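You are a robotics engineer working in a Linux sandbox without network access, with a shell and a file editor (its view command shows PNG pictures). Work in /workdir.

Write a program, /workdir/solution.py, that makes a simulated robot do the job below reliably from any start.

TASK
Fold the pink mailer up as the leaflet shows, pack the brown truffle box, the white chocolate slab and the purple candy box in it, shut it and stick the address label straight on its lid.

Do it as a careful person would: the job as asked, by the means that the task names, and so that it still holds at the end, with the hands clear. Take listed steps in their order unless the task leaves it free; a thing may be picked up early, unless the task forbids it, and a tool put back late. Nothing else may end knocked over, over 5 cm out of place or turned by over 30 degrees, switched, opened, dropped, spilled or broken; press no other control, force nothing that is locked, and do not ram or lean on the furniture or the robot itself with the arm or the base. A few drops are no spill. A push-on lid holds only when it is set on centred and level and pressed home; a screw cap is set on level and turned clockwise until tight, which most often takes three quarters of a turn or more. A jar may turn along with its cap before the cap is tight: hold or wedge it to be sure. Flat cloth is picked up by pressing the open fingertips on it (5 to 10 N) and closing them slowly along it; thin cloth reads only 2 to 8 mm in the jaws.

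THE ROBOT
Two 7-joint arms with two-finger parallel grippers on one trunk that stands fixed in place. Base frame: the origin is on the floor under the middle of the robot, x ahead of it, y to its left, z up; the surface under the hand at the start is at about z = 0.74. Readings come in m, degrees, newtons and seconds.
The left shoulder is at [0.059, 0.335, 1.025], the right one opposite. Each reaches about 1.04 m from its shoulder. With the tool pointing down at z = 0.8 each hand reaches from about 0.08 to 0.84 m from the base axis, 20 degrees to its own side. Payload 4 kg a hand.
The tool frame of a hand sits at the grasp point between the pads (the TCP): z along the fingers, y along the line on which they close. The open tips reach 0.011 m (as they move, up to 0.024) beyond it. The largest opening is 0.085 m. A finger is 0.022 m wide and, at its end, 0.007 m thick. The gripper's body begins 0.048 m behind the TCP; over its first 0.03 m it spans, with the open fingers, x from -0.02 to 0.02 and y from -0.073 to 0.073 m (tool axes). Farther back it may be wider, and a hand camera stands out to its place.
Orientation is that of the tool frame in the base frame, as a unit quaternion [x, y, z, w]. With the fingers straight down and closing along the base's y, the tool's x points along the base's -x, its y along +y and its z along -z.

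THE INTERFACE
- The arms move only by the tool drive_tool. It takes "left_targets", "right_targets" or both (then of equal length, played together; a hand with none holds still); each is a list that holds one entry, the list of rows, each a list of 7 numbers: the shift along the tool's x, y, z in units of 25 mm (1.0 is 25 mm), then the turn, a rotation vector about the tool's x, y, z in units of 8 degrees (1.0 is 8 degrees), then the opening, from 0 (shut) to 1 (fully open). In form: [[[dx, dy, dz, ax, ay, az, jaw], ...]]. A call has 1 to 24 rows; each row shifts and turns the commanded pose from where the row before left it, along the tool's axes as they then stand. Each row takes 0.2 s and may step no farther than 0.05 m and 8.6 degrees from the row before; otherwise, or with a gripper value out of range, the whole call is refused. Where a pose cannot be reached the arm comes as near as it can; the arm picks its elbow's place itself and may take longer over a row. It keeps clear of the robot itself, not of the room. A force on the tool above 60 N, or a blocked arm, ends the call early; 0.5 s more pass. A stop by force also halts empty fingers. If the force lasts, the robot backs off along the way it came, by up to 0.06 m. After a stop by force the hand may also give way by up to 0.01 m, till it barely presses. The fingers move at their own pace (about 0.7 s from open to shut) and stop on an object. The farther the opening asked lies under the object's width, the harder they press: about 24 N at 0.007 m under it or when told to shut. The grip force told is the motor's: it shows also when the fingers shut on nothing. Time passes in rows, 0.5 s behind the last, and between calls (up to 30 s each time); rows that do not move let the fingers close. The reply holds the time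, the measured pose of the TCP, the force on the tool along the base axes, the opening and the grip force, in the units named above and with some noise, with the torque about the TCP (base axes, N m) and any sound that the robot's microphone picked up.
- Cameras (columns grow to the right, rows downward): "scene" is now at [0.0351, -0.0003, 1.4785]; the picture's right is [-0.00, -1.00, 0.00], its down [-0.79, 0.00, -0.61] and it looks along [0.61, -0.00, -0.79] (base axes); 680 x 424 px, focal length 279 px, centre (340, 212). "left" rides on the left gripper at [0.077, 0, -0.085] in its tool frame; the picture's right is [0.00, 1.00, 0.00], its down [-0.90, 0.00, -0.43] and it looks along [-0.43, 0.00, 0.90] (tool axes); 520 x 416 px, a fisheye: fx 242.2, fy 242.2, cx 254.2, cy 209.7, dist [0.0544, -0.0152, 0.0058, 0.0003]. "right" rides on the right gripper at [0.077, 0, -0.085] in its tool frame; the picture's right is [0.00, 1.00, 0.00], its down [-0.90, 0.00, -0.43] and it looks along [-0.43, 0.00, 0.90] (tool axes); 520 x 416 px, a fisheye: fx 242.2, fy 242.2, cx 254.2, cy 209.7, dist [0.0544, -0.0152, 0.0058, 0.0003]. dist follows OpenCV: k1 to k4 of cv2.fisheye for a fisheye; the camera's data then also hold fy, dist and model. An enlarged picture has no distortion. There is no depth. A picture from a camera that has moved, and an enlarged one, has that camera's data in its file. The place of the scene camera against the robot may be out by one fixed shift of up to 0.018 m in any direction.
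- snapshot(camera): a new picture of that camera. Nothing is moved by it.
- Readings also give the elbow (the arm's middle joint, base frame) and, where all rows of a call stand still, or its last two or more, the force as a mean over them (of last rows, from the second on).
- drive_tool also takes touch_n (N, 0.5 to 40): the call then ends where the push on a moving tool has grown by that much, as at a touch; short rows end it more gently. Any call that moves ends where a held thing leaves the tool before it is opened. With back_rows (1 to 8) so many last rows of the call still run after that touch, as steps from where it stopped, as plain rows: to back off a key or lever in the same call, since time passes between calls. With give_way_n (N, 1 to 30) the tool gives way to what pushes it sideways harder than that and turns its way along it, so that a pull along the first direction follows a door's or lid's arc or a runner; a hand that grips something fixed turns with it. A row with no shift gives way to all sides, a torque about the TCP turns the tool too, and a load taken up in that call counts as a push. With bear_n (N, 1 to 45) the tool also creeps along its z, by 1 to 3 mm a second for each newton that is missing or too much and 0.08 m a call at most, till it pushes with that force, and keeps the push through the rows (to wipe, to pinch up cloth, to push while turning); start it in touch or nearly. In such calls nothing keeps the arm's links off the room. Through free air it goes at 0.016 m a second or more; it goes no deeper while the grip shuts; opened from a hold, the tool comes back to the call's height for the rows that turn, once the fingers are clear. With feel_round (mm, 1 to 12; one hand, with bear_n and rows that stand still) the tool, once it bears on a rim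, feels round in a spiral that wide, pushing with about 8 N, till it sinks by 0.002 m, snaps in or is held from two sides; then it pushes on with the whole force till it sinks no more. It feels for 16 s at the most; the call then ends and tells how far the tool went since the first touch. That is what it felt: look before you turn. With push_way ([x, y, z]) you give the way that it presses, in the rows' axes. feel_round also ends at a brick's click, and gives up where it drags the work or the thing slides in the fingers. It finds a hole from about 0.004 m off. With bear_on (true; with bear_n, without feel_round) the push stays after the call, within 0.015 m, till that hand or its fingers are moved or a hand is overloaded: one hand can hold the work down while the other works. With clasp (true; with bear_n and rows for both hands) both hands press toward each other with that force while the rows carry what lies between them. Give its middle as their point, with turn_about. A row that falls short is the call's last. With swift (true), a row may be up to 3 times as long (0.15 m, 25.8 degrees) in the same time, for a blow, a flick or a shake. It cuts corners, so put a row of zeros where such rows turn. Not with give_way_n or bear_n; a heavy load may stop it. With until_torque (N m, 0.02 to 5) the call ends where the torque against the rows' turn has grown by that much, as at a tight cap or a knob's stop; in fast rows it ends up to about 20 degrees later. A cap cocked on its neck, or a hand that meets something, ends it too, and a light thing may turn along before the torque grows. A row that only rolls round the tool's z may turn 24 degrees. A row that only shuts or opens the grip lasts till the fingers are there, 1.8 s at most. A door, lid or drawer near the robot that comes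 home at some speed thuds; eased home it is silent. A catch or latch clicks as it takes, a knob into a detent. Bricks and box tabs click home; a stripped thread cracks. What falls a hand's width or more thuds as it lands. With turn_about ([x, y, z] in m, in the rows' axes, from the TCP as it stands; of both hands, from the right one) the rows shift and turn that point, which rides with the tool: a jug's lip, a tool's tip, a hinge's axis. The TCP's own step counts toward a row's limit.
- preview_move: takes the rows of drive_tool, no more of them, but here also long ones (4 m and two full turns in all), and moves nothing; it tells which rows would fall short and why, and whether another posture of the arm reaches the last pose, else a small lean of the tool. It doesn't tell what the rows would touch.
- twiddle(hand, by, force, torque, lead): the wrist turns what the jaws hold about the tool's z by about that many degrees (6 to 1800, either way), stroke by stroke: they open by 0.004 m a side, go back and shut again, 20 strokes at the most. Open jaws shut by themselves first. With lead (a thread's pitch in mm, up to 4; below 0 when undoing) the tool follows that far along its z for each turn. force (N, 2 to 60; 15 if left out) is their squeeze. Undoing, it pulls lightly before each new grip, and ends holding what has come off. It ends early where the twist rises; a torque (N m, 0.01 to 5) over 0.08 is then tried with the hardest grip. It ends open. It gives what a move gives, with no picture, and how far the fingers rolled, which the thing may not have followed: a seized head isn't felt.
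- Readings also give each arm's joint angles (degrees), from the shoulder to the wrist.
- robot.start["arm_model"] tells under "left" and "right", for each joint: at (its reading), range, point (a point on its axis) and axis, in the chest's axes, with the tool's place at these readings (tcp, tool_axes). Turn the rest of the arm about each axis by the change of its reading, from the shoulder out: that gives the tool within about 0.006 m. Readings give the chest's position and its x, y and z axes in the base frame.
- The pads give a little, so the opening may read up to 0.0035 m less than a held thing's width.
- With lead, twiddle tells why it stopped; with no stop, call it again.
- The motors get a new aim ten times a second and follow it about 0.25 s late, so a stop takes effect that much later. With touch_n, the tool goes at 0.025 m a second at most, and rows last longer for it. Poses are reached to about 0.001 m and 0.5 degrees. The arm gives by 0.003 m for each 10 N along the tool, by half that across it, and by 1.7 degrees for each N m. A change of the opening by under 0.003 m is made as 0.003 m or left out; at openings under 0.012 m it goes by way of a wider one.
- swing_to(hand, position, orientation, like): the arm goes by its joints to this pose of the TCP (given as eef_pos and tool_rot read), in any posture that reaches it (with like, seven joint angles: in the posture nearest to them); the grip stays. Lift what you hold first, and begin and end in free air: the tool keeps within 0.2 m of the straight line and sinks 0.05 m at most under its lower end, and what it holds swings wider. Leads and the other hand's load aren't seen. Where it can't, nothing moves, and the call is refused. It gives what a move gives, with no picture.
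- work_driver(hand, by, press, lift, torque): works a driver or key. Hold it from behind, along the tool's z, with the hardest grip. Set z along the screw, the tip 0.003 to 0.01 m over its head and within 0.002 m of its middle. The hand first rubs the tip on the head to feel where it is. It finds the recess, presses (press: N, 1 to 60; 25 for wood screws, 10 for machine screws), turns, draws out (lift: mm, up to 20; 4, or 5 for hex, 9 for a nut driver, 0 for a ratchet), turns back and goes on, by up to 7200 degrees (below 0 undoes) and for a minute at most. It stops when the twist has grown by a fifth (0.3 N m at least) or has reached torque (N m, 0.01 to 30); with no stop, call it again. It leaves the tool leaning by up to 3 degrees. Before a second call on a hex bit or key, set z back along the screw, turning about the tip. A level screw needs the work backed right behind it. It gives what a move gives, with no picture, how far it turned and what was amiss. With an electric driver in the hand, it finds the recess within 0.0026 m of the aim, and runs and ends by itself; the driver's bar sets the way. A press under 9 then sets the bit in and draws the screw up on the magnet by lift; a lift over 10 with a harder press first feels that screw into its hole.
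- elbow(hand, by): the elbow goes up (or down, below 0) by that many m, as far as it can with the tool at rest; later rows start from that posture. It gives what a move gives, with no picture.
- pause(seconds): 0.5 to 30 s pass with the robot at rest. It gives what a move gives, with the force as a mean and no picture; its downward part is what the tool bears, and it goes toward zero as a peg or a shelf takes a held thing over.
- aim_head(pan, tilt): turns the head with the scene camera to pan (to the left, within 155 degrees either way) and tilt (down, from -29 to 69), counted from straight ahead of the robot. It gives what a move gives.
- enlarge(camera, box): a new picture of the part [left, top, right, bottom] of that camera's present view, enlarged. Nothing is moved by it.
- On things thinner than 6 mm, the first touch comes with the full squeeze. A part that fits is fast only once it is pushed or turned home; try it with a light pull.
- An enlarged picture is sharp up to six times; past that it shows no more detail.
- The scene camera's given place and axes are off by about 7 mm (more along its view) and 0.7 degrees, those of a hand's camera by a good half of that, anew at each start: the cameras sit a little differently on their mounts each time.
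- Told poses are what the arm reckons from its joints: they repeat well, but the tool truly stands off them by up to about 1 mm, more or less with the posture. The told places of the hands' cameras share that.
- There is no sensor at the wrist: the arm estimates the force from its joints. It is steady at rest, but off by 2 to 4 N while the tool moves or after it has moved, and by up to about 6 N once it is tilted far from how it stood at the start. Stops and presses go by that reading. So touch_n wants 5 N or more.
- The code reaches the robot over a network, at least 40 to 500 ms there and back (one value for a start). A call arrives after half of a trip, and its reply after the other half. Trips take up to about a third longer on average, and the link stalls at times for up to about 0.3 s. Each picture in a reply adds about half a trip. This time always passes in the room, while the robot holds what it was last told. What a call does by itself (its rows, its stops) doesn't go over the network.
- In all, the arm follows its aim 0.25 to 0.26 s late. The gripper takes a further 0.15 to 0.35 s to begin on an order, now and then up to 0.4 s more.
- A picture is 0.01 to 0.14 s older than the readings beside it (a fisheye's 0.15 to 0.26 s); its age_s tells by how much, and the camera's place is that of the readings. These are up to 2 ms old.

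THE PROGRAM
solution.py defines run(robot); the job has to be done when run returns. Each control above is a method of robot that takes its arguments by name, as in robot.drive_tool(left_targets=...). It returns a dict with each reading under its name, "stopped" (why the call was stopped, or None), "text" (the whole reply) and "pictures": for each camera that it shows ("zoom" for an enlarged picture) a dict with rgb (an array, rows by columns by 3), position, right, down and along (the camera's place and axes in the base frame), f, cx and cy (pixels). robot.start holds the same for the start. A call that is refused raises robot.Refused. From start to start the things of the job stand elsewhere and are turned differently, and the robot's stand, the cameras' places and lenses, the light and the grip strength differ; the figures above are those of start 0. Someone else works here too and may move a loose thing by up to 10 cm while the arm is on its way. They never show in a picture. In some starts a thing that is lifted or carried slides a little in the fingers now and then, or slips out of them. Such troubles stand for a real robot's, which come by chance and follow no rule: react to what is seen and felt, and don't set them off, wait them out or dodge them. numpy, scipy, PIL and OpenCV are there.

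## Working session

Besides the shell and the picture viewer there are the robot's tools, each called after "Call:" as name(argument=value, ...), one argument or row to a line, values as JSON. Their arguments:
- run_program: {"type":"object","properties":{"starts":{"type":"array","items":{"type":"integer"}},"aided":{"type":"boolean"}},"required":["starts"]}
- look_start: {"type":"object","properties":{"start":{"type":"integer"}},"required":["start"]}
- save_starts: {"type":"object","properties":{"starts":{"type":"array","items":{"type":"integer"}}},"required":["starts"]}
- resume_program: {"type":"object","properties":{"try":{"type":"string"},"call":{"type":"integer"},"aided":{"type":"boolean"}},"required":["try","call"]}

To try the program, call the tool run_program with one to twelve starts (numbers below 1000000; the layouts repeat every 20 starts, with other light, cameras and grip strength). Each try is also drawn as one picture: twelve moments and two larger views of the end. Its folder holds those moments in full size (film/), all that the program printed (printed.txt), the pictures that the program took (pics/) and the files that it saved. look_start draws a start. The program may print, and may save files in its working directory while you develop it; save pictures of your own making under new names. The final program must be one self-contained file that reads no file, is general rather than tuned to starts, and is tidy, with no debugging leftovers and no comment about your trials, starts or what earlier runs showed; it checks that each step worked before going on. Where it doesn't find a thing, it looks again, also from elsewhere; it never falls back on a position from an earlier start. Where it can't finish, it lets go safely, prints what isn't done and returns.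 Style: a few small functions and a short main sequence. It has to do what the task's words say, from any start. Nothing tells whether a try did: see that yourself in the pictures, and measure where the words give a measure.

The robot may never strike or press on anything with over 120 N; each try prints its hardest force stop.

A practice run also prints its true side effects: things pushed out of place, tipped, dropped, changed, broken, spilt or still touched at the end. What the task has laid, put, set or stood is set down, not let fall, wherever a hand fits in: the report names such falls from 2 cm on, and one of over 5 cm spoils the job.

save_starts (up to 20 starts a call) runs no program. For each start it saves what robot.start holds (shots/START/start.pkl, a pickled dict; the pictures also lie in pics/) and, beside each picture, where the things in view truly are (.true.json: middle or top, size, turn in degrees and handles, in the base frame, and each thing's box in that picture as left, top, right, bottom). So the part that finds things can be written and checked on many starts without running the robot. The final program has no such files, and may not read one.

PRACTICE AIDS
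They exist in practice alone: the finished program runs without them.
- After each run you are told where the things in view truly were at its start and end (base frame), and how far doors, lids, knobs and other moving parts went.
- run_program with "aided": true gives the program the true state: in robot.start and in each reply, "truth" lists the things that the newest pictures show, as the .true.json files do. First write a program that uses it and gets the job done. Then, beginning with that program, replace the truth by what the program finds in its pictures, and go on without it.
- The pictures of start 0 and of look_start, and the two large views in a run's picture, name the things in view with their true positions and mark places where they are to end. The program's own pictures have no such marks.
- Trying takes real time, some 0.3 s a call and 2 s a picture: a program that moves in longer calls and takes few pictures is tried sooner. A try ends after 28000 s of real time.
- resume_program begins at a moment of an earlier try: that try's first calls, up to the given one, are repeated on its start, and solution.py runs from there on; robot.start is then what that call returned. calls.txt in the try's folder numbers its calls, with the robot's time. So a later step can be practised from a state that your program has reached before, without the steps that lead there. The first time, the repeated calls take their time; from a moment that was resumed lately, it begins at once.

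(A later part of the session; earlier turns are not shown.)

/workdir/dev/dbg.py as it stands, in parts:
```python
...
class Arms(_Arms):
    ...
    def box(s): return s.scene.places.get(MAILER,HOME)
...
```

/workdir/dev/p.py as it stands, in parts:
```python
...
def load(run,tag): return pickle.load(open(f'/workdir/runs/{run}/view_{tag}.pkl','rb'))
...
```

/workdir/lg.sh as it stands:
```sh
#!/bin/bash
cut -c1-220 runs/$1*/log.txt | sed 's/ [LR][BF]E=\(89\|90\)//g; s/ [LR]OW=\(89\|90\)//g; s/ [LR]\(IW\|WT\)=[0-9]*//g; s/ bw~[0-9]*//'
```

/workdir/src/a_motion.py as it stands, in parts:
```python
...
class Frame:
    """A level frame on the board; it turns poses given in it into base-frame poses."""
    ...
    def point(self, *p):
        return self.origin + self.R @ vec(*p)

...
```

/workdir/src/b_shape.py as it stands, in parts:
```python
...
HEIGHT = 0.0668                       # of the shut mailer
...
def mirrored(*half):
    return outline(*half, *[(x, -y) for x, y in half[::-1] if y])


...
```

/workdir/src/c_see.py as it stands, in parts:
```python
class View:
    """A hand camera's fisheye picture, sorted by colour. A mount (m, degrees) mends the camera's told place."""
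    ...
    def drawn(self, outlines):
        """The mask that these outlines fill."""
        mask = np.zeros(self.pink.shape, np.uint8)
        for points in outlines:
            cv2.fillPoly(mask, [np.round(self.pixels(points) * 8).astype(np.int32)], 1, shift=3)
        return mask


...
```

Call:
run_program(
  starts=[0,1],
  aided=true,
)

```text
start 0: the program ran to its end; ended at 458 s after 203 calls; force stops 0; side effects: gift label is still touched; picture: runs/047_start0/film.png
truly, at the start (base frame, m): pink mailer middle [0.515, -0.07, 0.749], turned -90.0 degrees; brown truffle box middle [0.516, 0.278, 0.757], turned -104.0 degrees; pink mailer inside top [0.519, -0.07, 0.751], turned -90.0 degrees; white chocolate slab middle [0.74, 0.191, 0.756], turned -23.0 degrees; purple candy box middle [0.744, 0.277, 0.757], turned 39.0 degrees; address label middle [0.563, -0.39, 0.824], turned -90.0 degrees; pink mailer front wall middle [0.427, -0.07, 0.749], turned to 0.0 degrees (shut 90.0, open 0.0); pink mailer left inner wall middle [0.515, 0.124, 0.749], turned to -0.0 degrees (shut 90.0, open 0.0); pink mailer right front ear middle [0.428, -0.185, 0.749], turned to -0.0 degrees (shut 90.0, open 0.0); pink mailer right outer wall middle [0.515, -0.195, 0.749], turned to 0.0 degrees (shut 90.0, open 0.0); pink mailer left wall top middle [0.515, 0.09, 0.749], turned to -0.0 degrees (shut 90.0, open 0.0); pink mailer right wall top middle [0.515, -0.23, 0.749], turned to -0.0 degrees (shut 90.0, open 0.0); pink mailer left outer wall middle [0.515, 0.055, 0.749], turned to 0.0 degrees (shut 90.0, open 0.0); pink mailer right inner wall middle [0.515, -0.264, 0.749], turned to -0.0 degrees (shut 90.0, open 0.0); pink mailer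 left front ear middle [0.428, 0.045, 0.749], turned to -0.0 degrees (shut 90.0, open 0.0); pink mailer back wall middle [0.603, -0.07, 0.749], turned to -0.0 degrees (shut 90.0, open 0.0)
truly, at the end (base frame, m): pink mailer inside top [0.479, -0.073, 0.751], turned -86.0 degrees; address label middle [0.526, -0.398, 0.973], turned 117.0 degrees; label feeder middle [0.622, -0.39, 0.785], turned -90.0 degrees; pink mailer right wall top middle [0.48, -0.163, 0.812], turned to 91.9 degrees (shut 90.0, open 0.0); pink mailer right outer wall middle [0.481, -0.167, 0.781], turned to 89.6 degrees (shut 90.0, open 0.0); pink mailer right lid wing middle [0.481, -0.155, 0.787], turned to 89.0 degrees (shut 90.0, open 0.0); pink mailer right inner wall middle [0.48, -0.159, 0.781], turned to 87.4 degrees (shut 90.0, open 0.0); red checked napkin middle [0.793, 0.463, 0.76], its own corners [[0.688, 0.487, 0.741], [0.743, 0.412, 0.741], [0.754, 0.384, 0.741], [0.904, 0.533, 0.741]], 26% lying open; pink mailer lid middle [0.475, -0.073, 0.81], turned to 91.3 degrees (shut 90.0, open 0.0); pink mailer back wall middle [0.531, -0.07, 0.781], turned to 91.1 degrees (shut 90.0, open 0.0); pink mailer tuck flap middle [0.421, -0.077, 0.78], turned to 88.3 degrees (shut 90.0, open 0.0); pink mailer front wall middle [0.418, -0.077, 0.781], turned to 89.3 degrees (shut 90.0, open 0.0); pink t-shirt middle [0.766, -0.629, 0.772], its own corners (two of the hem, then the upper outer ends) [[0.771, -0.708, 0.741], [0.762, -0.636, 0.741], [0.864, -0.579, 0.741], [0.689, -0.683, 0.741]], the middle of its top edge [0.788, -0.545, 0.745], 20% lying open; pink mailer left wall top middle [0.469, 0.017, 0.812], turned to 90.5 degrees (shut 90.0, open 0.0); parcel board middle [0.611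, -0.07, 0.744], turned -90.0 degrees
truly, parts that move: pink mailer front wall turns from 90 (shut) to 0 (open) degrees: 0 at the start, 0 to 89.7 on the way, 89.3 at the end; pink mailer left inner wall turns from 90 (shut) to 0 (open) degrees: -0 at the start, -0 to 109.4 on the way, 88.9 at the end; pink mailer right front ear turns from 90 (shut) to 0 (open) degrees: -0 at the start, -0 to 158.9 on the way, 89.5 at the end; pink mailer right outer wall turns from 90 (shut) to 0 (open) degrees: 0 at the start, -0.1 to 90.4 on the way, 89.6 at the end; pink mailer left wall top turns from 90 (shut) to 0 (open) degrees: -0 at the start, -0.9 to 98.9 on the way, 90.5 at the end; pink mailer right wall top turns from 90 (shut) to 0 (open) degrees: -0 at the start, -0 to 98.8 on the way, 91.9 at the end; pink mailer left outer wall turns from 90 (shut) to 0 (open) degrees: 0 at the start, -5.8 to 90.1 on the way, 89.6 at the end; pink mailer right inner wall turns from 90 (shut) to 0 (open) degrees: -0 at the start, -0 to 108.5 on the way, 87.4 at the end
Stopped: the address label is not to be seen. Not done: stick the label on.

start 1: the program ran to its end; ended at 500 s after 215 calls; force stops 0; side effects: gift label is still touched; picture: runs/047_start1/film.png
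truly, at the start (base frame, m): pink mailer middle [0.512, -0.006, 0.749], turned 139.0 degrees; brown truffle box middle [0.329, 0.265, 0.757], turned -128.0 degrees; pink mailer inside top [0.509, -0.009, 0.751], turned 139.0 degrees; white chocolate slab middle [0.459, 0.252, 0.756], turned -139.0 degrees; purple candy box middle [0.589, 0.342, 0.757], turned 131.0 degrees; address label middle [0.463, -0.34, 0.824], turned -90.0 degrees; pink mailer back wall middle [0.454, -0.072, 0.749], turned to -0.0 degrees (shut 90.0, open 0.0); pink mailer lid middle [0.397, -0.137, 0.749], turned to 0.0 degrees (shut 90.0, open 0.0); pink mailer left lid wing middle [0.476, -0.207, 0.749], turned to 0.0 degrees (shut 90.0, open 0.0); pink mailer left back ear middle [0.542, -0.147, 0.749], turned to 0.0 degrees (shut 90.0, open 0.0); parcel board middle [0.51, -0.02, 0.744], turned -90.0 degrees; pink mailer right lid wing middle [0.318, -0.068, 0.749], turned to 0.0 degrees (shut 90.0, open 0.0); pink mailer tuck flap middle [0.343, -0.2, 0.749], turned to 0.0 degrees (shut 90.0, open 0.0); pink mailer right back ear middle [0.368, 0.004, 0.749], turned to 0.0 degrees (shut 90.0, open 0.0); pink mailer left outer wall middle [0.606, -0.088, 0.749], turned to 0.0 degrees (shut 90.0, open 0.0); pink mailer right front ear middle [0.482, 0.135, 0.749], turned to -0.0 degrees (shut 90.0, open 0.0)
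truly, at the end (base frame, m): pink mailer inside top [0.482, -0.015, 0.751], turned -87.0 degrees; address label middle [0.538, -0.395, 0.977], turned 74.0 degrees; label feeder middle [0.522, -0.339, 0.785], turned -90.0 degrees; red checked napkin middle [0.693, 0.513, 0.76], its own corners [[0.588, 0.537, 0.741], [0.643, 0.462, 0.741], [0.654, 0.434, 0.741], [0.804, 0.583, 0.741]], 26% lying open; pink t-shirt middle [0.666, -0.579, 0.772], its own corners (two of the hem, then the upper outer ends) [[0.671, -0.658, 0.741], [0.662, -0.586, 0.741], [0.764, -0.529, 0.741], [0.589, -0.633, 0.741]], the middle of its top edge [0.688, -0.495, 0.745], 20% lying open; pink mailer right wall top middle [0.483, -0.106, 0.812], turned to 91.4 degrees (shut 90.0, open 0.0); pink mailer right outer wall middle [0.483, -0.109, 0.781], turned to 89.6 degrees (shut 90.0, open 0.0); pink mailer right lid wing middle [0.483, -0.098, 0.787], turned to 89.0 degrees (shut 90.0, open 0.0); pink mailer right inner wall middle [0.483, -0.102, 0.781], turned to 88.0 degrees (shut 90.0, open 0.0); pink mailer left wall top middle [0.473, 0.074, 0.812], turned to 91.6 degrees (shut 90.0, open 0.0); pink mailer left outer wall middle [0.473, 0.078, 0.781], turned to 89.6 degrees (shut 90.0, open 0.0); pink mailer left inner wall middle [0.473, 0.071, 0.781], turned to 87.7 degrees (shut 90.0, open 0.0); pink mailer lid middle [0.478, -0.016, 0.81], turned to 91.3 degrees (shut 90.0, open 0.0)
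truly, parts that move: pink mailer back wall turns from 90 (shut) to 0 (open) degrees: -0 at the start, -0 to 162.5 on the way, 91.1 at the end; pink mailer lid turns from 90 (shut) to 0 (open) degrees: 0 at the start, -1.7 to 91.3 on the way, 91.3 at the end; pink mailer left lid wing turns from 90 (shut) to 0 (open) degrees: 0 at the start, 0 to 172 on the way, 103.3 at the end; pink mailer left back ear turns from 90 (shut) to 0 (open) degrees: 0 at the start, -78 to 165.2 on the way, 89.5 at the end; pink mailer right lid wing turns from 90 (shut) to 0 (open) degrees: 0 at the start, 0 to 110.3 on the way, 89 at the end; pink mailer tuck flap turns from 90 (shut) to 0 (open) degrees: 0 at the start, 0 to 114.2 on the way, 88.3 at the end; pink mailer right back ear turns from 90 (shut) to 0 (open) degrees: 0 at the start, -39.4 to 171.7 on the way, 89.5 at the end; pink mailer left outer wall turns from 90 (shut) to 0 (open) degrees: 0 at the start, -4.5 to 90.1 on the way, 89.6 at the end
Stopped: the address label is not to be seen. Not done: stick the label on.
```

```bash
cd /workdir; ./lg.sh 047_start0
```

```text
  see 03l mailer 0.99 0.3s err 1.2,1.7,0.4
NOTE t26 stopped in row 2 (left hand): the force on the tool changed by as much as was asked; the commanded pose now lies on the row's line, as far along as the tool got
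touch -1.0 [-0.5, 1.6, 1.4]
mount left [ 2.1  0.7 -1.9 -0.2 -0.2 -0. ] 1.0
  calibrated [-0.9  0.8  0. ] 0.36
  see 01l truffle 0.986 0.0s MISSED
  see 03l truffle 0.034 0.0s err -11.8,-3.3,0.6
  see 01l chocolate 0.034 0.0s MISSED
  see 03l chocolate 0.016 0.0s err -3.0,0.6,4.2
  see 01l candy 0.016 0.0s MISSED
  see 03l candy 0.007 0.0s err -1.2,4.5,-0.6
  see 05r mailer 1.00 0.1s err 3.3,-3.4,0.4 was -0.9,0.8,0.4
mount right [-3.3  1.9  3.3  0.1  0.1  0.1] 1.0
  calibrated [ 1.  -0.6  0. ] 0.25
  see 02r feeder 0.028 0.1s err 6.5,0.8,-89.8 (stale)
  see 07r mailer 1.00 0.1s err -0.9,0.5,0.3 was 1.0,-0.6,0.3
lift     t46 l 10,-20,11 F-6,10,32 w0.0 r -73,-29,44 F-14,-2,4 w53.7 | d1,-0,2 y-0 BW=0 FW=43
pinch    t50 l 10,-20,11 F-6,10,32 w0.0 r -65,-30,37 F-3,-2,2 w2.7 | d2,-0,2 y-0 BW=0 FW=75
way [(0.521, -0.075, 12), (0.56, -0.105, 80)]
turned   t60 r -70,-29,97 F-1,-0,-2 w30.0 | d2,-1,2 y1 BW=0 FW=56
  see 08l mailer 1.04 0.1s err 0.9,0.5,-0.0 was -2.3,0.6,-1.0 front=55
  see 09l mailer 1.00 0.1s err 1.1,0.1,-0.0 was 0.9,0.5,-0.0 front=56
lift     t74 l 241,46,38 F12,-2,6 w53.2 r -15,150,8 F-9,4,37 w0.0 | d-3,-0,3 y-1 BW=-0 FW=56 TF=43
pinch    t78 l 243,50,23 F-2,-1,0 w3.2 r -14,150,8 F-8,4,36 w0.0 | d-2,-1,3 y-1 BW=-0 FW=56 TF=44
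swing    t83 l 28,50,199 F1,2,-1 w3.2 r -13,149,8 F-7,3,35 w0.0 | d-1,-1,6 y-1 tilt1 BW=95 FW=56 LOW=-6 L=6
peak     t93 l 17,49,30 F19,11,27 w0.0 r -12,148,8 F-5,2,34 w0.0 | d-1,-2,2 y-1 BW=146 FW=56 LBE=-17
held     t99 l 10,48,17 F11,7,22 w0.0 r -13,148,8 F-6,1,34 w0.0 | d-2,-3,2 y-1 BW=162 FW=49 LBE=-78
rest     t102 l 137,50,81 F2,0,-1 w0.0 r -13,148,8 F-5,2,34 w0.0 | d-2,-3,3 y-1 BW=94 FW=49 LBE=-39 TF=11
  see 10l mailer 0.92 0.2s err 1.0,2.1,0.2 was 1.6,3.2,1.0 front=57 back=94 lid=1
  see 11r mailer 1.01 0.2s err 0.1,0.3,-0.1 was 1.0,2.1,0.2 front=49 back=94 lid=-1
pinch    t115 r -79,-47,32 F-1,1,-1 w2.7 | d-0,-0,3 y0 BW=93 FW=54 RBE=-39
way [(0.556, -0.089, 69), (0.5, -0.07, 3)]
carried  t120 r -55,-47,39 F0,-3,17 w3.2 | d1,-0,2 y0 BW=87 FW=89 RBE=-39
  see 12l mailer 0.91 0.2s err 0.3,1.3,0.8 was -1.0,0.1,0.0 back=87 lid=-1
ear      t128 l 38,53,20 F-1,-2,0 w0.0 | d-0,-1,2 y-1 BW=81 FW=89 LBE=164
ear      t139 l -31,58,20 F1,0,-2 w0.0 | d-0,-1,2 y-1 BW=81 FW=89 LFE=159
eared    t143 l -1,149,51 F-0,1,-2 w0.0 | d-0,-1,2 y-1 FW=89 LFE=88
  see 13l mailer 0.98 0.2s err 0.1,2.2,0.7 was 0.3,1.3,0.8 back=81 lid=-0
lift     t150 l -20,179,46 F-1,12,9 w53.2 r -57,-48,39 F1,-3,16 w3.2 | d-0,-2,2 y-1 FW=89 LFE=88
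pinch    t153 l -21,180,27 F1,-5,-1 w2.7 r -57,-48,39 F1,-3,17 w3.2 | d-0,-2,2 y-1 BW=81 FW=89 LFE=88 LOW=3
up       t159 l -20,134,91 F1,-1,0 w30.0 | d1,-2,2 y-1 FW=89 LFE=88 LOW=54
nudged   t166 l 72,74,103 F2,3,-2 w0.0 | d1,-2,2 y-1 BW=90 FW=89 LOW=41
  see 14l mailer 0.76 0.2s err -0.9,2.2,0.5 was -0.9,2.2,0.7 back=90 lid=-0
outer    t175 l -21,123,67 F0,0,-0 w50.0 | d1,-2,2 y-0 BW=90 FW=89 LOW=87
down     t178 l -21,78,16 F-1,1,1 w35.6 | d1,-2,2 y-0 BW=90 FW=89
squeeze  t181 l -21,90,23 F-1,1,2 w9.7 | d1,-0,2 y-0 BW=90 FW=89
NOTE t187 heard: click, click
palm     t187 l 29,90,17 F-8,-3,33 w9.7 | d1,-0,2 y-0 BW=90 FW=89
astride  t193 l -25,90,26 F-0,-0,1 w9.7 r -57,-47,38 F1,-1,14 w3.2 | d0,-0,3 y-0 BW=90 FW=90
way [(0.5, -0.029, 0), (0.5, 0.01, -3)]
carried  t200 l -25,86,26 F-3,-3,17 w9.7 r -15,-260,130 F-1,-1,-3 w0.0 | d1,-5,3 y0 BW=90 FW=90
  see 15r mailer 0.93 0.2s err 0.4,0.1,0.3 was -1.3,4.9,0.0 lid=0
ear      t207 r 39,-53,20 F0,-0,-1 w0.0 | d-0,-0,3 y-0 BW=90 FW=90 RBE=172
ear      t218 r -30,-58,20 F-0,0,-2 w0.0 | d1,1,3 y-0 FW=90 RBE=96 RFE=159
eared    t222 r -0,-150,50 F-1,-1,-2 w0.0 | d1,1,3 y-0 RBE=96
  see 16r mailer 0.97 0.2s err -1.0,-0.5,0.4 was -0.5,-1.0,0.3 lid=0
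lift     t228 l -24,94,26 F-0,1,16 w9.7 r -20,-178,46 F-1,-14,10 w53.2 | d2,4,2 y-0 FW=90
pinch    t232 l -24,94,26 F-1,0,17 w9.7 r -22,-180,28 F0,6,-1 w3.2 | d1,3,2 y-0 FW=90
up       t238 r -20,-134,91 F0,0,-1 w30.0 | d2,3,3 y-0 FW=90 ROW=52
  see 17r mailer 0.95 0.3s err -1.2,-0.0,-0.0 was -1.9,-2.6,0.4 lid=1
outer    t247 r -20,-122,67 F-3,-2,-3 w50.5 | d1,0,3 y0 RBE=96 ROW=88
down     t251 r -21,-78,15 F1,-0,-1 w35.6 | d1,0,2 y0 RBE=94 RFE=92
squeeze  t253 r -21,-91,22 F-1,-3,-2 w9.2 | d1,-1,3 y0 tilt1
NOTE t259 heard: click, click
palm     t259 r 30,-90,18 F-5,-10,33 w10.5 | d1,-1,2 y0
way [(0.47, -0.075, 0)]
folded   t274 l -40,180,130 F-0,-1,-2 w0.0 | d0,-2,2 y0 FW=90 TF=11
  see 18l mailer 0.91 0.2s err -0.6,1.7,0.5 was 0.0,2.0,0.0 lid=0
  see 19l truffle 0.010 0.0s err -3.9,2.1,-0.3 was -12.1,-2.3,0.6
took     t285 | d1,-2,2 y-1
  see 20l mailer 0.91 0.2s err -0.2,2.7,0.1 was -0.6,1.7,0.5 lid=0
set      t296 l 5,-19,5 F-1,-2,2 w40.0 | d0,-3,2 y-0 BW=90 FW=90
  see 21l mailer 0.88 0.2s err -0.8,0.4,0.5 was -0.2,2.7,0.1 lid=0
  see 21l truffle 0.034 0.1s err -3.5,3.8,-2.7 was 41.2,408.0,74.7
items [('truffle', 10, -57, 12, 1, 0), ('chocolate', 271, 268, 8, -23, 0), ('candy', 275, 354, 9, 39, 0)]
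  see 22l chocolate 0.005 0.0s err -1.9,0.6,-0.1 was -3.9,0.2,4.2
took     t313 | d1,-0,2 y-0
  see 23l mailer 0.89 0.2s err 0.2,2.9,0.1 was -0.8,0.4,0.5 lid=0
set      t322 l 4,17,5 F-1,-2,3 w39.7 | d-0,-3,2 y-0 BW=90 FW=90
  see 24l mailer 0.93 0.2s err -0.8,1.4,0.5 was 0.2,2.9,0.1 lid=0
  see 24l chocolate 0.015 0.0s err -1.5,0.0,0.6 was 243.4,230.4,-18.1
items [('truffle', 10, -57, 12, 1, 0), ('chocolate', 7, 61, 11, -5, 0), ('candy', 275, 354, 9, 39, 0)]
  see 25l candy 0.008 0.0s err -0.8,2.1,0.5 was -2.0,5.1,-0.6
took     t339 | d1,-1,2 y-1 TF=11
  see 26l mailer 0.89 0.1s err 0.1,2.6,0.2 was -0.8,1.4,0.5 lid=0
set      t349 l 5,-1,5 F0,-1,1 w42.1 | d-0,-3,2 y-0 BW=90 FW=90
  see 27l mailer 0.92 0.2s err -0.9,1.9,0.4 was 0.1,2.6,0.2 lid=0
  see 27l candy 0.009 0.1s err -2.2,2.7,0.8 was 267.1,354.1,39.5
items [('truffle', 10, -57, 12, 1, 0), ('chocolate', 7, 61, 11, -5, 0), ('candy', 6, 1, 12, 0, 0)]
  see 27l truffle 0.020 0.1s err -2.4,3.3,-1.3 was -3.5,3.8,-2.7
  see 27l chocolate 0.019 0.1s err -2.0,0.4,-2.0 was -1.5,0.0,0.6
  see 27l candy 0.009 0.1s err -2.2,2.7,0.8 was -2.2,2.7,0.8
NOTE t358 stopped in row 1 (left hand): the force on the tool changed by as much as was asked; the commanded pose now lies on the row's line, as far along as the tool got
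on item  t358 l 6,50,23 F-1,-1,3 w0.0 | d1,-2,2 y-0 BW=90 FW=90
  see 28l mailer 0.90 0.2s err -0.7,1.4,0.6 was -0.9,1.9,0.4 lid=0
  see 28l chocolate 0.012 0.0s err -1.4,0.6,-0.7 was -4.1,21.4,-4.0
items [('truffle', 10, -57, 12, 1, 0), ('chocolate', 8, 40, 11, -3, 0), ('candy', 5, -3, 12, -3, 0)]
  see 28l truffle 0.025 0.1s err -1.5,3.2,-1.4 was -2.4,3.3,-1.3
  see 28l chocolate 0.012 0.0s err -1.4,0.6,-0.7 was -1.4,0.6,-0.7
  see 28l candy 0.010 0.1s err -1.2,1.6,0.2 was -1.6,6.6,3.8
flap     t369 l 102,125,131 F1,2,-3 w50.0 r 55,1,194 F-1,0,8 w2.7 | d1,-1,2 y-1 TF=10
clamped  t373 l 56,62,133 F1,0,6 w5.9 r 55,1,194 F-1,-2,9 w2.7 | d1,-1,3 y-1 BW=90 LLW=172 TF=11
frest    t382 l 56,62,133 F1,1,8 w5.9 r 44,42,212 F-1,-1,-1 w0.0 | d2,-1,2 y0 BW=90 FW=90 LLW=172 TF=55
r112     t388 l 56,62,133 F2,2,7 w5.9 r 21,-74,133 F-2,-1,-1 w0.0 | d1,-1,3 y0 LLW=172 RLW=116 TF=55
lowered  t391 l 6,65,111 F2,1,1 w5.9 r -19,-81,82 F-0,-2,-1 w0.0 | d4,2,2 y1 LLW=172 L=45 RLW=101
at flap  t395 l 6,64,111 F2,1,1 w5.9 r -53,43,169 F-2,-1,-3 w0.0 | d4,1,2 y1 BW=91 FW=90 LLW=172 L=46 TF=55
f120     t398 l 7,64,110 F3,1,1 w5.9 r -44,43,101 F-4,1,-2 w0.0 | d5,1,2 y2 BW=91 FW=90 LLW=172 L=46 TF=115
in       t399 l -5,64,90 F4,-1,3 w5.9 r -57,42,77 F-4,-3,-2 w0.0 | d7,1,3 y3 BW=91 FW=90 LLW=172 L=67 TF=105
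on top   t401 l -7,64,88 F1,0,-0 w5.9 r -25,-4,104 F-1,0,3 w0.0 | d6,1,2 y3 FW=90 LLW=172 L=68 RLW=88 TF=104
out      t406 l -0,180,159 F0,1,-0 w11.6 r -25,-5,102 F0,-0,1 w0.0 | d6,2,2 y3 BW=91 FW=89 LLW=103 L=69 RLW=89 TF=104
pressed  t410 l -0,180,159 F0,1,-0 w11.6 r -32,-4,63 F0,-3,9 w0.0 | d6,2,2 y3 FW=89 LLW=103 L=91 RLW=89 TF=88
  see 29l mailer 0.90 0.2s err 2.4,0.9,-0.0 was -5.9,-2.1,-3.4 lid=92
shut     t416 l 16,-0,182 F-1,-1,0 w11.6 | d-2,-1,2 y0 BW=91 FW=89 LLW=103 L=91 RLW=89 TF=88
  see 30r label 0.010 0.1s err -0.1,-0.3,1.0 was 5.5,0.8,0.0
  label pinched t424 [0.1 0.3 2.5] yaw -1.01 tilt 0 True R [-20.2 -22.9   2.8] [-2. -2.  3.] w0.8 L [-1. -1.  0.]
  label off t428 [-30.   -1.2  53.5] yaw -1.01 tilt 15 True R [-49.6 -23.   60.5] [-3.  0. -1.] w0.3 L [-2. -2.  0.]
  see 31l mailer 0.89 0.2s err 2.4,0.5,-0.0 was 2.4,0.9,-0.0 lid=92
  label over t432 [ 0.4 -0.9 37.2] yaw -0.98 tilt 15 True R [-19.3 -22.9  44.9] [-1.  1.  0.] w0.3 L [-1. -1. -0.]
  label seen 0.070 t432 [0.5 0.1 0.2] yaw -5.44 tilt 15 True R [-20.8 -20.3   7.9] [-1.  1.  0.] w0.3 L [-1. -1. -0.]
  see 33r label 0.315 0.1s MISSED was 1.7,14.4,88.0
  see 34r label 0.279 0.1s MISSED was 25.4,20.9,-71.0
  see 35r label 0.317 0.1s MISSED was -30.1,16.1,78.0
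  see 36r label 0.306 0.1s MISSED was 18.5,55.1,1.0
  see 37r label 0.315 0.1s MISSED was -48.2,37.9,39.0
```

View /workdir/runs/047_start0/film.png

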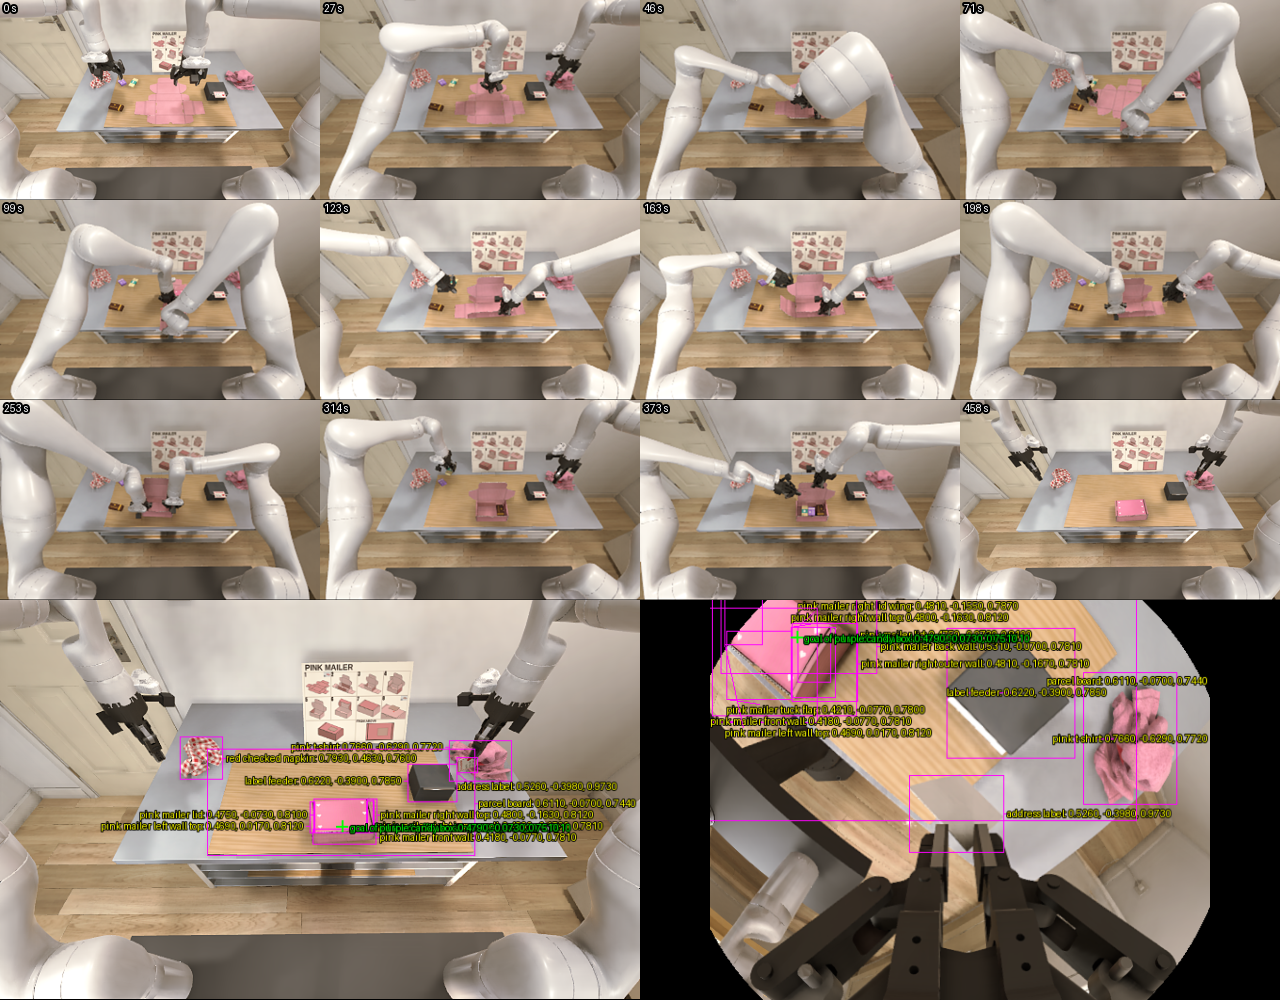

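```bash
cd /workdir; ./lg.sh 047_start1 | cut -c1-170; ls runs/047_start0 | tr '\n' ' '; cat dev/p.py
```

```text
  see 03l mailer 0.79 0.4s err 3.5,3.8,-0.5
NOTE t28 stopped in row 2 (left hand): the force on the tool changed by as much as was asked; the commanded pose now lies on the row's line, as far along as the tool got
touch -0.6 [0.6, 0.2, 2.3]
mount left [-5.3 -4.4  6.1 -0.1  0.   0.1] 1.0
  calibrated [-0.7  0.4  0. ] -0.3
  see 01l truffle 0.158 0.1s MISSED
  see 03l truffle 0.021 0.0s err 1.1,-3.0,0.8
  see 01l chocolate 0.014 0.0s err 1.2,0.3,0.6
  see 01l candy 0.648 0.0s MISSED
  see 03l candy 0.020 0.0s err -1.5,1.5,2.1
  see 05r mailer 0.99 0.1s err -4.8,-1.2,-0.6 was -0.7,0.4,-0.3
mount right [ 2.3  0.8  0.8 -0.2  0.1  0. ] 1.0
  calibrated [-0.6 -0.9  0. ] -0.59
  see 02r feeder 0.036 0.1s err 1.4,1.4,88.0 (stale)
  see 07l mailer 1.00 0.1s err -1.5,0.1,-0.2 was -0.6,-0.9,-0.6
lift     t47 l -64,30,43 F-0,0,0 w49.9 r 18,36,11 F10,-1,42 w0.0 | d1,-0,2 y0 BW=0 FW=4
pinch    t52 l -66,30,35 F0,1,1 w0.0 r 18,36,11 F10,-1,42 w0.0 | d1,-1,2 y0 BW=0 FW=4
  see 08l mailer 1.01 0.1s err -2.1,0.9,-0.2 was -0.7,0.7,-0.2 front=4
lift     t60 l -68,31,40 F-6,1,1 w50.8 r 18,36,12 F11,-0,42 w0.0 | d1,-0,2 y0 BW=0 FW=51
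pinch    t64 l -64,30,37 F-1,-1,6 w3.2 r 17,36,12 F10,-0,42 w0.0 | d1,-0,2 y0 BW=0 FW=75
way [(0.506, -0.011, 215), (0.53, -0.08, 80)]
turned   t76 l -70,29,96 F-0,-0,0 w29.9 | d0,-1,2 y0 BW=-0 FW=58
  see 09l mailer 1.00 0.1s err 0.1,-0.4,-0.5 was -0.3,0.9,0.0 front=58
  see 10l mailer 1.00 0.1s err 0.7,0.1,-0.5 was 0.1,-0.4,-0.5 front=60
lift     t88 l 241,47,40 F12,-4,6 w51.6 r -15,150,8 F-8,6,39 w0.0 | d-3,-1,3 y-0 FW=58 TF=44
pinch    t92 l 242,51,22 F-6,-1,2 w2.9 r -15,149,8 F-6,5,39 w0.0 | d-1,-1,3 y-0 FW=58 TF=44
swing    t97 l 27,50,198 F2,-1,-0 w3.2 r -14,149,8 F-5,4,38 w0.0 | d-0,-2,5 y-0 tilt1 FW=58 LOW=-4 L=6
peak     t108 l 17,49,30 F17,10,30 w0.0 r -13,148,8 F-4,2,37 w0.0 | d-0,-2,2 y-0 BW=146 FW=58 LBE=-17
held     t113 l 10,48,17 F9,7,24 w0.0 r -13,148,8 F-4,1,36 w0.0 | d-1,-3,2 y-0 BW=162 FW=50 LBE=-78
rest     t117 l 136,50,81 F0,-1,1 w0.0 r -13,148,8 F-4,2,37 w0.0 | d-1,-3,3 y-0 BW=95 LBE=-39 TF=11
  see 11l mailer 0.89 0.2s err 1.5,0.4,-0.6 was 1.1,3.3,0.5 front=57 back=95 lid=0
  see 12r mailer 0.97 0.2s err 2.2,-0.1,-0.9 was 1.5,0.4,-0.6 front=50 back=95 lid=-1
pinch    t130 r -78,-48,32 F-1,-1,2 w2.9 | d-2,0,3 y1 BW=93 FW=54 RBE=-39
way [(0.52, -0.062, 67), (0.44, -0.035, 12)]
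carried  t134 r -56,-48,38 F-2,-3,20 w3.2 | d1,-1,2 y0 BW=88 FW=89 RBE=-39
  see 13l mailer 0.96 0.2s err 2.2,1.2,0.3 was -0.8,1.2,0.0 back=89 lid=-0
ear      t142 l 37,54,19 F1,1,-1 w0.0 | d-2,-1,2 y-0 BW=81 FW=89 LBE=165
ear      t152 l -32,58,19 F2,-1,0 w0.0 | d-2,-1,2 y-0 BW=81 FW=89 LBE=91 LFE=158
eared    t157 l -2,151,51 F1,-1,0 w0.0 | d-2,-1,2 y-0 FW=89 LBE=91 LFE=88
  see 14l mailer 0.95 0.3s err 0.8,0.3,-0.1 was 2.2,1.2,0.3 back=81 lid=-1
lift     t163 l -22,180,45 F1,15,14 w52.8 r -57,-47,38 F-1,-3,20 w3.2 | d-1,-0,3 y0 FW=89 LBE=91 LFE=88
pinch    t167 l -22,181,27 F-1,-8,0 w3.2 r -57,-47,38 F-2,-3,20 w3.2 | d-1,-0,3 y0 BW=81 FW=90 LBE=91 LFE=88
up       t173 l -22,135,90 F1,-1,-1 w29.9 | d-1,1,2 y0 FW=89 LBE=91 LFE=88 LOW=54
nudged   t180 l 70,74,102 F1,-1,2 w0.0 | d-1,1,2 y0 BW=89 FW=89 LBE=91 LOW=41
  see 15l mailer 0.90 0.3s err 0.8,0.2,0.0 was 0.6,-0.7,-0.1 back=89 lid=-1
outer    t190 l -23,123,67 F1,-1,-1 w49.9 | d0,-0,2 y-0 BW=89 FW=89 LBE=91 LOW=86
down     t193 l -22,79,15 F1,-2,1 w35.1 | d-0,-1,2 y-0 BW=89 FW=89
squeeze  t196 l -23,90,22 F0,-1,-1 w9.3 | d0,-0,3 y-0 BW=89 FW=90
NOTE t202 heard: click, click
palm     t202 l 27,89,16 F-4,2,39 w10.4 | d0,-0,2 y-0 BW=89 FW=89
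astride  t206 l -27,90,26 F1,-1,1 w9.6 r -57,-46,37 F-0,2,17 w2.9 | d0,-0,3 y-0 BW=89 FW=90
way [(0.444, -0.001, 7), (0.45, 0.065, -3)]
carried  t213 l -26,88,25 F-2,-1,19 w9.6 | d0,-3,3 y-1 BW=89 FW=89
  see 16r mailer 0.89 0.2s err 1.3,1.5,0.1 was -0.2,3.0,1.0 lid=1
ear      t221 r 39,-53,20 F-2,-0,3 w0.0 | d-0,-1,3 y-0 BW=89 FW=89 RBE=172
ear      t232 r -30,-57,20 F1,1,2 w0.0 | d1,-1,3 y-0 FW=89 RBE=96 RFE=159
eared    t236 r 0,-150,50 F-0,0,2 w0.0 | d-0,-1,3 y-0 RBE=96
  see 17r mailer 0.86 0.2s err 0.4,0.9,0.0 was -0.7,1.3,0.1 lid=-1
lift     t242 l -28,93,25 F1,3,17 w9.6 r -19,-177,46 F-0,-14,14 w52.8 | d-1,3,2 y-0 FW=89
pinch    t246 l -28,91,25 F2,3,17 w9.6 r -20,-181,27 F-0,4,2 w2.9 | d-1,1,3 y-0 FW=89 RFE=88
up       t252 r -20,-134,91 F-0,1,3 w29.9 | d-1,1,3 y-0 FW=89 ROW=53
  see 18r mailer 0.90 0.3s err 0.1,0.3,-0.1 was 0.5,-1.1,0.0 lid=0
outer    t261 r -20,-121,67 F-0,0,3 w49.6 | d-0,-0,3 y0 RBE=96 ROW=88
down     t264 r -20,-77,15 F1,1,4 w35.7 | d-0,-0,2 y0 RBE=94
squeeze  t267 r -20,-91,22 F-1,-3,2 w9.3 | d-0,-1,3 y0 tilt1
NOTE t273 heard: click, click
palm     t273 r 31,-90,18 F-6,-8,38 w9.9 | d-0,-1,2 y0
way [(0.47, -0.02, 0)]
folded   t287 l -42,180,130 F0,1,2 w0.0 | d0,-0,2 y0 FW=89 TF=11
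  see 19l mailer 0.93 0.2s err 1.5,0.1,-0.3 was 0.0,0.0,0.0 lid=-0
  see 20l truffle 0.016 0.1s err -3.9,0.7,0.6 was -0.5,2.2,0.8
took     t300 | d-2,-0,2 y0 FW=89
  see 21l mailer 0.99 0.2s err 0.7,2.4,-0.5 was 1.5,0.1,-0.3 lid=0
set      t316 l 3,-18,6 F1,1,3 w40.0 | d-1,-2,2 y1 BW=89 FW=89
  see 22l mailer 0.91 0.2s err 1.6,0.2,-0.4 was 0.7,2.4,-0.5 lid=-0
  see 22l truffle 0.023 0.2s err 0.4,0.4,1.9 was 149.0,-343.1,53.6
items [('truffle', 6, -58, 12, -1, 0), ('chocolate', -10, 272, 8, 41, 0), ('candy', 120, 362, 9, -49, 0)]
  see 23l chocolate 0.008 0.0s err 1.4,-0.3,-1.1 was 0.5,1.0,0.6
took     t336 l -12,272,3 F-1,0,3 w39.7 | d-2,-0,2 y0 BW=89 FW=89
  see 24l mailer 1.00 0.2s err 0.7,2.5,-0.5 was 1.6,0.2,-0.4 lid=0
set      t345 l 4,18,5 F-1,2,4 w39.7 | d-1,-3,2 y0 BW=89 FW=89
  see 25l mailer 0.92 0.2s err 1.5,0.2,-0.4 was 0.7,2.5,-0.5 lid=-0
  see 25l chocolate 0.019 0.0s err 1.1,-0.6,-1.3 was -16.4,211.4,40.9
items [('truffle', 6, -58, 12, -1, 0), ('chocolate', 4, 61, 11, -1, 0), ('candy', 120, 362, 9, -49, 0)]
  see 26l candy 0.009 0.0s err 0.5,-1.6,-0.4 was 2.2,-0.8,2.1
took     t365 | d-1,-0,2 y0
  see 27l mailer 1.00 0.2s err 0.5,2.0,-0.5 was 1.5,0.2,-0.4 lid=0
NOTE t377 stopped in row 1 (left hand): the force on the tool changed by as much as was asked; the commanded pose now lies on the row's line, as far along as the tool got
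set      t377 l 4,0,6 F0,-0,1 w42.0 | d-0,-2,2 y0 BW=89 FW=89
  see 28l mailer 0.91 0.2s err 1.5,0.3,-0.4 was 0.5,2.0,-0.5 lid=-0
  see 28l candy 0.012 0.1s err -0.1,-0.1,-0.4 was -115.9,-361.4,-49.4
items [('truffle', 6, -58, 12, -1, 0), ('chocolate', 4, 61, 11, -1, 0), ('candy', 5, 2, 12, 0, 0)]
  see 28l truffle 0.019 0.2s err -0.6,-0.0,0.5 was 0.4,0.4,1.9
  see 28l chocolate 0.020 0.0s err 1.5,-0.4,-1.1 was 1.1,-0.6,-1.3
  see 28l candy 0.012 0.1s err -0.1,-0.1,-0.4 was -0.1,-0.1,-0.4
NOTE t386 stopped in row 1 (left hand): the force on the tool changed by as much as was asked; the commanded pose now lies on the row's line, as far along as the tool got
on item  t386 l 3,50,23 F-2,2,4 w0.0 | d-1,-0,2 y0 BW=89 FW=89
  see 29l mailer 0.92 0.2s err 1.3,0.3,-0.4 was 1.5,0.3,-0.4 lid=-0
  see 29l chocolate 0.018 0.0s err 0.8,-1.4,-1.4 was -0.5,6.6,-2.1
items [('truffle', 6, -58, 12, -1, 0), ('chocolate', 6, 54, 11, 0, 0), ('candy', 5, -3, 12, 0, 0)]
NOTE t394 stopped in row 1 (left hand): the force on the tool changed by as much as was asked; the commanded pose now lies on the row's line, as far along as the tool got
on item  t394 l 5,50,23 F-2,0,3 w0.0 | d-1,-0,2 y0 BW=89 FW=89
  see 30l mailer 0.91 0.2s err 1.5,0.1,-0.4 was 1.3,0.3,-0.4 lid=0
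  see 30l chocolate 0.015 0.1s err 1.9,-0.7,-0.6 was 1.6,12.5,-5.4
items [('truffle', 6, -58, 12, -1, 0), ('chocolate', 6, 40, 11, 4, 0), ('candy', 5, -3, 12, 0, 0)]
  see 30l truffle 0.014 0.1s err -1.1,0.4,1.3 was -0.6,-0.0,0.5
  see 30l chocolate 0.015 0.1s err 1.9,-0.7,-0.6 was 1.9,-0.7,-0.6
  see 30l candy 0.010 0.1s err -0.5,0.1,0.7 was -0.1,-5.1,-0.4
flap     t404 l 103,125,131 F1,1,1 w49.9 r 55,0,194 F-1,-1,11 w3.2 | d-2,-0,2 y0 BW=89 TF=12
clamped  t409 l 56,62,132 F-0,-2,9 w6.4 r 55,0,194 F-1,-2,13 w3.2 | d-2,-0,3 y0 BW=90 LLW=172 TF=12
frest    t418 l 57,62,132 F-1,-2,9 w6.4 r 44,43,212 F1,-1,2 w0.0 | d1,-1,3 y1 tilt1 BW=90 LLW=172 TF=55
r112     t423 l 57,63,132 F-2,-2,10 w6.4 r 22,-75,133 F1,-2,3 w0.0 | d-1,1,3 y0 LLW=172 RLW=110 TF=55
lowered  t429 l 7,64,110 F0,-1,4 w6.4 r -18,-81,82 F-0,-2,5 w0.0 | d3,2,2 y2 LLW=172 L=45 RLW=98
at flap  t435 l 6,64,110 F0,-1,5 w6.4 r -53,42,168 F-0,1,4 w0.0 | d3,2,2 y2 BW=91 FW=90 LLW=172 L=46 TF=55
f120     t437 l 9,64,110 F3,-1,4 w6.4 r -44,42,102 F-5,1,3 w0.0 | d6,2,3 y2 BW=91 FW=90 LLW=172 L=46 TF=114
in       t439 l -3,64,89 F6,-2,5 w6.4 r -56,41,78 F-2,-0,3 w0.0 | d8,3,3 y3 BW=91 FW=89 LLW=172 L=67 TF=104
on top   t441 l -6,65,88 F2,1,2 w6.4 r -26,-4,105 F-2,0,8 w0.0 | d6,4,2 y3 FW=89 LLW=172 L=68 RLW=88 TF=104
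out      t445 l -0,180,159 F-2,-1,0 w11.6 r -25,-5,102 F1,-1,3 w0.0 | d6,4,2 y3 FW=89 LLW=103 L=69 RLW=89 TF=104
pressed  t449 l -0,180,159 F-2,-1,0 w11.6 r -32,-6,63 F-0,0,10 w0.0 | d6,4,2 y3 BW=91 FW=89 LLW=103 L=91 RLW=89 TF=88
  see 31l mailer 0.91 0.2s err 4.6,-0.4,-0.0 was -6.6,-3.6,-3.4 lid=92
shut     t456 l 14,-0,180 F-1,-0,2 w11.6 | d-5,0,2 y0 BW=91 FW=89 LLW=103 L=91 RLW=89 TF=88
  see 32r label 0.009 0.1s err -0.5,0.1,-1.1 was 0.4,0.4,0.0
  label pinched t464 [ 0.5 -0.1  2.1] yaw 1.15 tilt 0 True R [-19.8 -23.7   2.7] [-1. -0. 10.] w0.3 L [ 2. -2. -0.]
  label off t468 [-29.5  -1.7  53.1] yaw 1.15 tilt 14 True R [-49.8 -23.9  60.6] [-2. -1.  4.] w0.3 L [ 2. -1. -0.]
  see 33l mailer 0.92 0.2s err 4.8,-0.1,-0.1 was 4.6,-0.4,-0.0 lid=92
  label over t472 [ 1.2 -1.4 37.8] yaw 1.08 tilt 15 True R [-19.9 -23.7  45.6] [-1. -1.  4.] w0.3 L [ 2. -2. -1.]
  label seen 0.063 t472 [-2.2  0.   0.8] yaw -4.55 tilt 15 True R [-25.4 -20.1   8.6] [-1. -1.  4.] w0.3 L [ 2. -2. -1.]
  see 35r label 0.241 0.1s MISSED was -0.4,7.4,-90.0
  see 36r label 0.372 0.1s MISSED was 27.1,20.1,-70.0
  see 37r label 0.287 0.1s MISSED was -33.8,7.3,85.0
  see 38r label 0.311 0.0s MISSED was -8.1,55.9,24.0
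  see 39r label 0.849 0.0s MISSED was -49.7,34.8,43.0
aims.txt calls.txt film film.png joints.txt log.txt pics printed.txt solution.py view_01l.pkl view_02r.pkl view_03l.pkl view_04l.pkl view_05r.pkl view_06r.pkl view_07r.pkl view_08l.pkl view_09l.pkl view_10l.pkl view_11r.pkl view_12l.pkl view_13l.pkl view_14l.pkl view_15r.pkl view_16r.pkl view_17r.pkl view_18l.pkl view_19l.pkl view_20l.pkl view_21l.pkl view_22l.pkl view_23l.pkl view_24l.pkl view_25l.pkl view_26l.pkl view_27l.pkl view_28l.pkl view_29l.pkl view_30r.pkl view_31l.pkl view_32l.pkl view_33r.pkl view_34r.pkl view_35r.pkl view_36r.pkl view_37r.pkl import pickle,sys,time,glob
sys.path.insert(0,'/workdir/dev')
for f in ('a_motion','b_shape','c_see'): exec(open(f'/workdir/src/{f}.py').read())
from layouts import layout
def load(run,tag): return pickle.load(open(f'/workdir/runs/{run}/view_{tag}.pkl','rb'))
def tbox(T): m=T['pink mailer']; return Frame((*m['centre'][:2],.748),m['yaw']+90)
def err(b,T): t=tbox(T); return '%5.1f %5.1f %5.1f'%(*(t.local(b.origin)*1000)[:2],wrap(b.yaw-t.yaw))
def overlay(view,box,angles,k=2,span=3):
    im=cv2.resize(view.pic['rgb'],None,fx=k,fy=k,interpolation=cv2.INTER_CUBIC)[:,:,::-1].copy(); F=faces(box,angles,view.eye)
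    found,n,seen,_=card_edges(view,F,span); P=view.pixels(np.vstack(F))
    for p in P: cv2.circle(im,tuple(((p+.5)*k-.5).round().astype(int)),0,(255,0,0),-1)
    for i,q,nn in zip(found,seen,n):
        d=(q-P[i])@nn; cv2.line(im,tuple(((P[i]+.5)*k-.5).round().astype(int)),tuple(((P[i]+5*d*nn+.5)*k-.5).round().astype(int)),(0,120,0) if d>0 else (0,0,255),1)
    return im
```

```bash
cd /workdir; cat > /tmp/v.py <<'E'
exec(open('/workdir/dev/p.py').read())
ims=[]
for run,tag in (('047_start0','32l'),('047_start1','34l')):
    d=load(run,tag); v=View(d['pic'],d['mount']); box=Frame(*d['places']['pink mailer'])
    lid = v.drawn([box.point(0, 0, HEIGHT) + mirrored((-0.045, 0.076), (0.05, 0.076)) @ box.R.T]) > 0
    m=lid&~v.pink&~v.dark
    im=v.pic['rgb'][:,:,::-1].copy(); im2=im.copy(); im2[m]=(0,255,0)
    ims.append(np.hstack([cv2.resize(i[40:300,120:400],None,fx=2.2,fy=2.2,interpolation=cv2.INTER_CUBIC) for i in (im,im2)]))
cv2.imwrite('/workdir/pics/s.png',np.vstack(ims))
E
python3 /tmp/v.py
```

```text
(no output)
```

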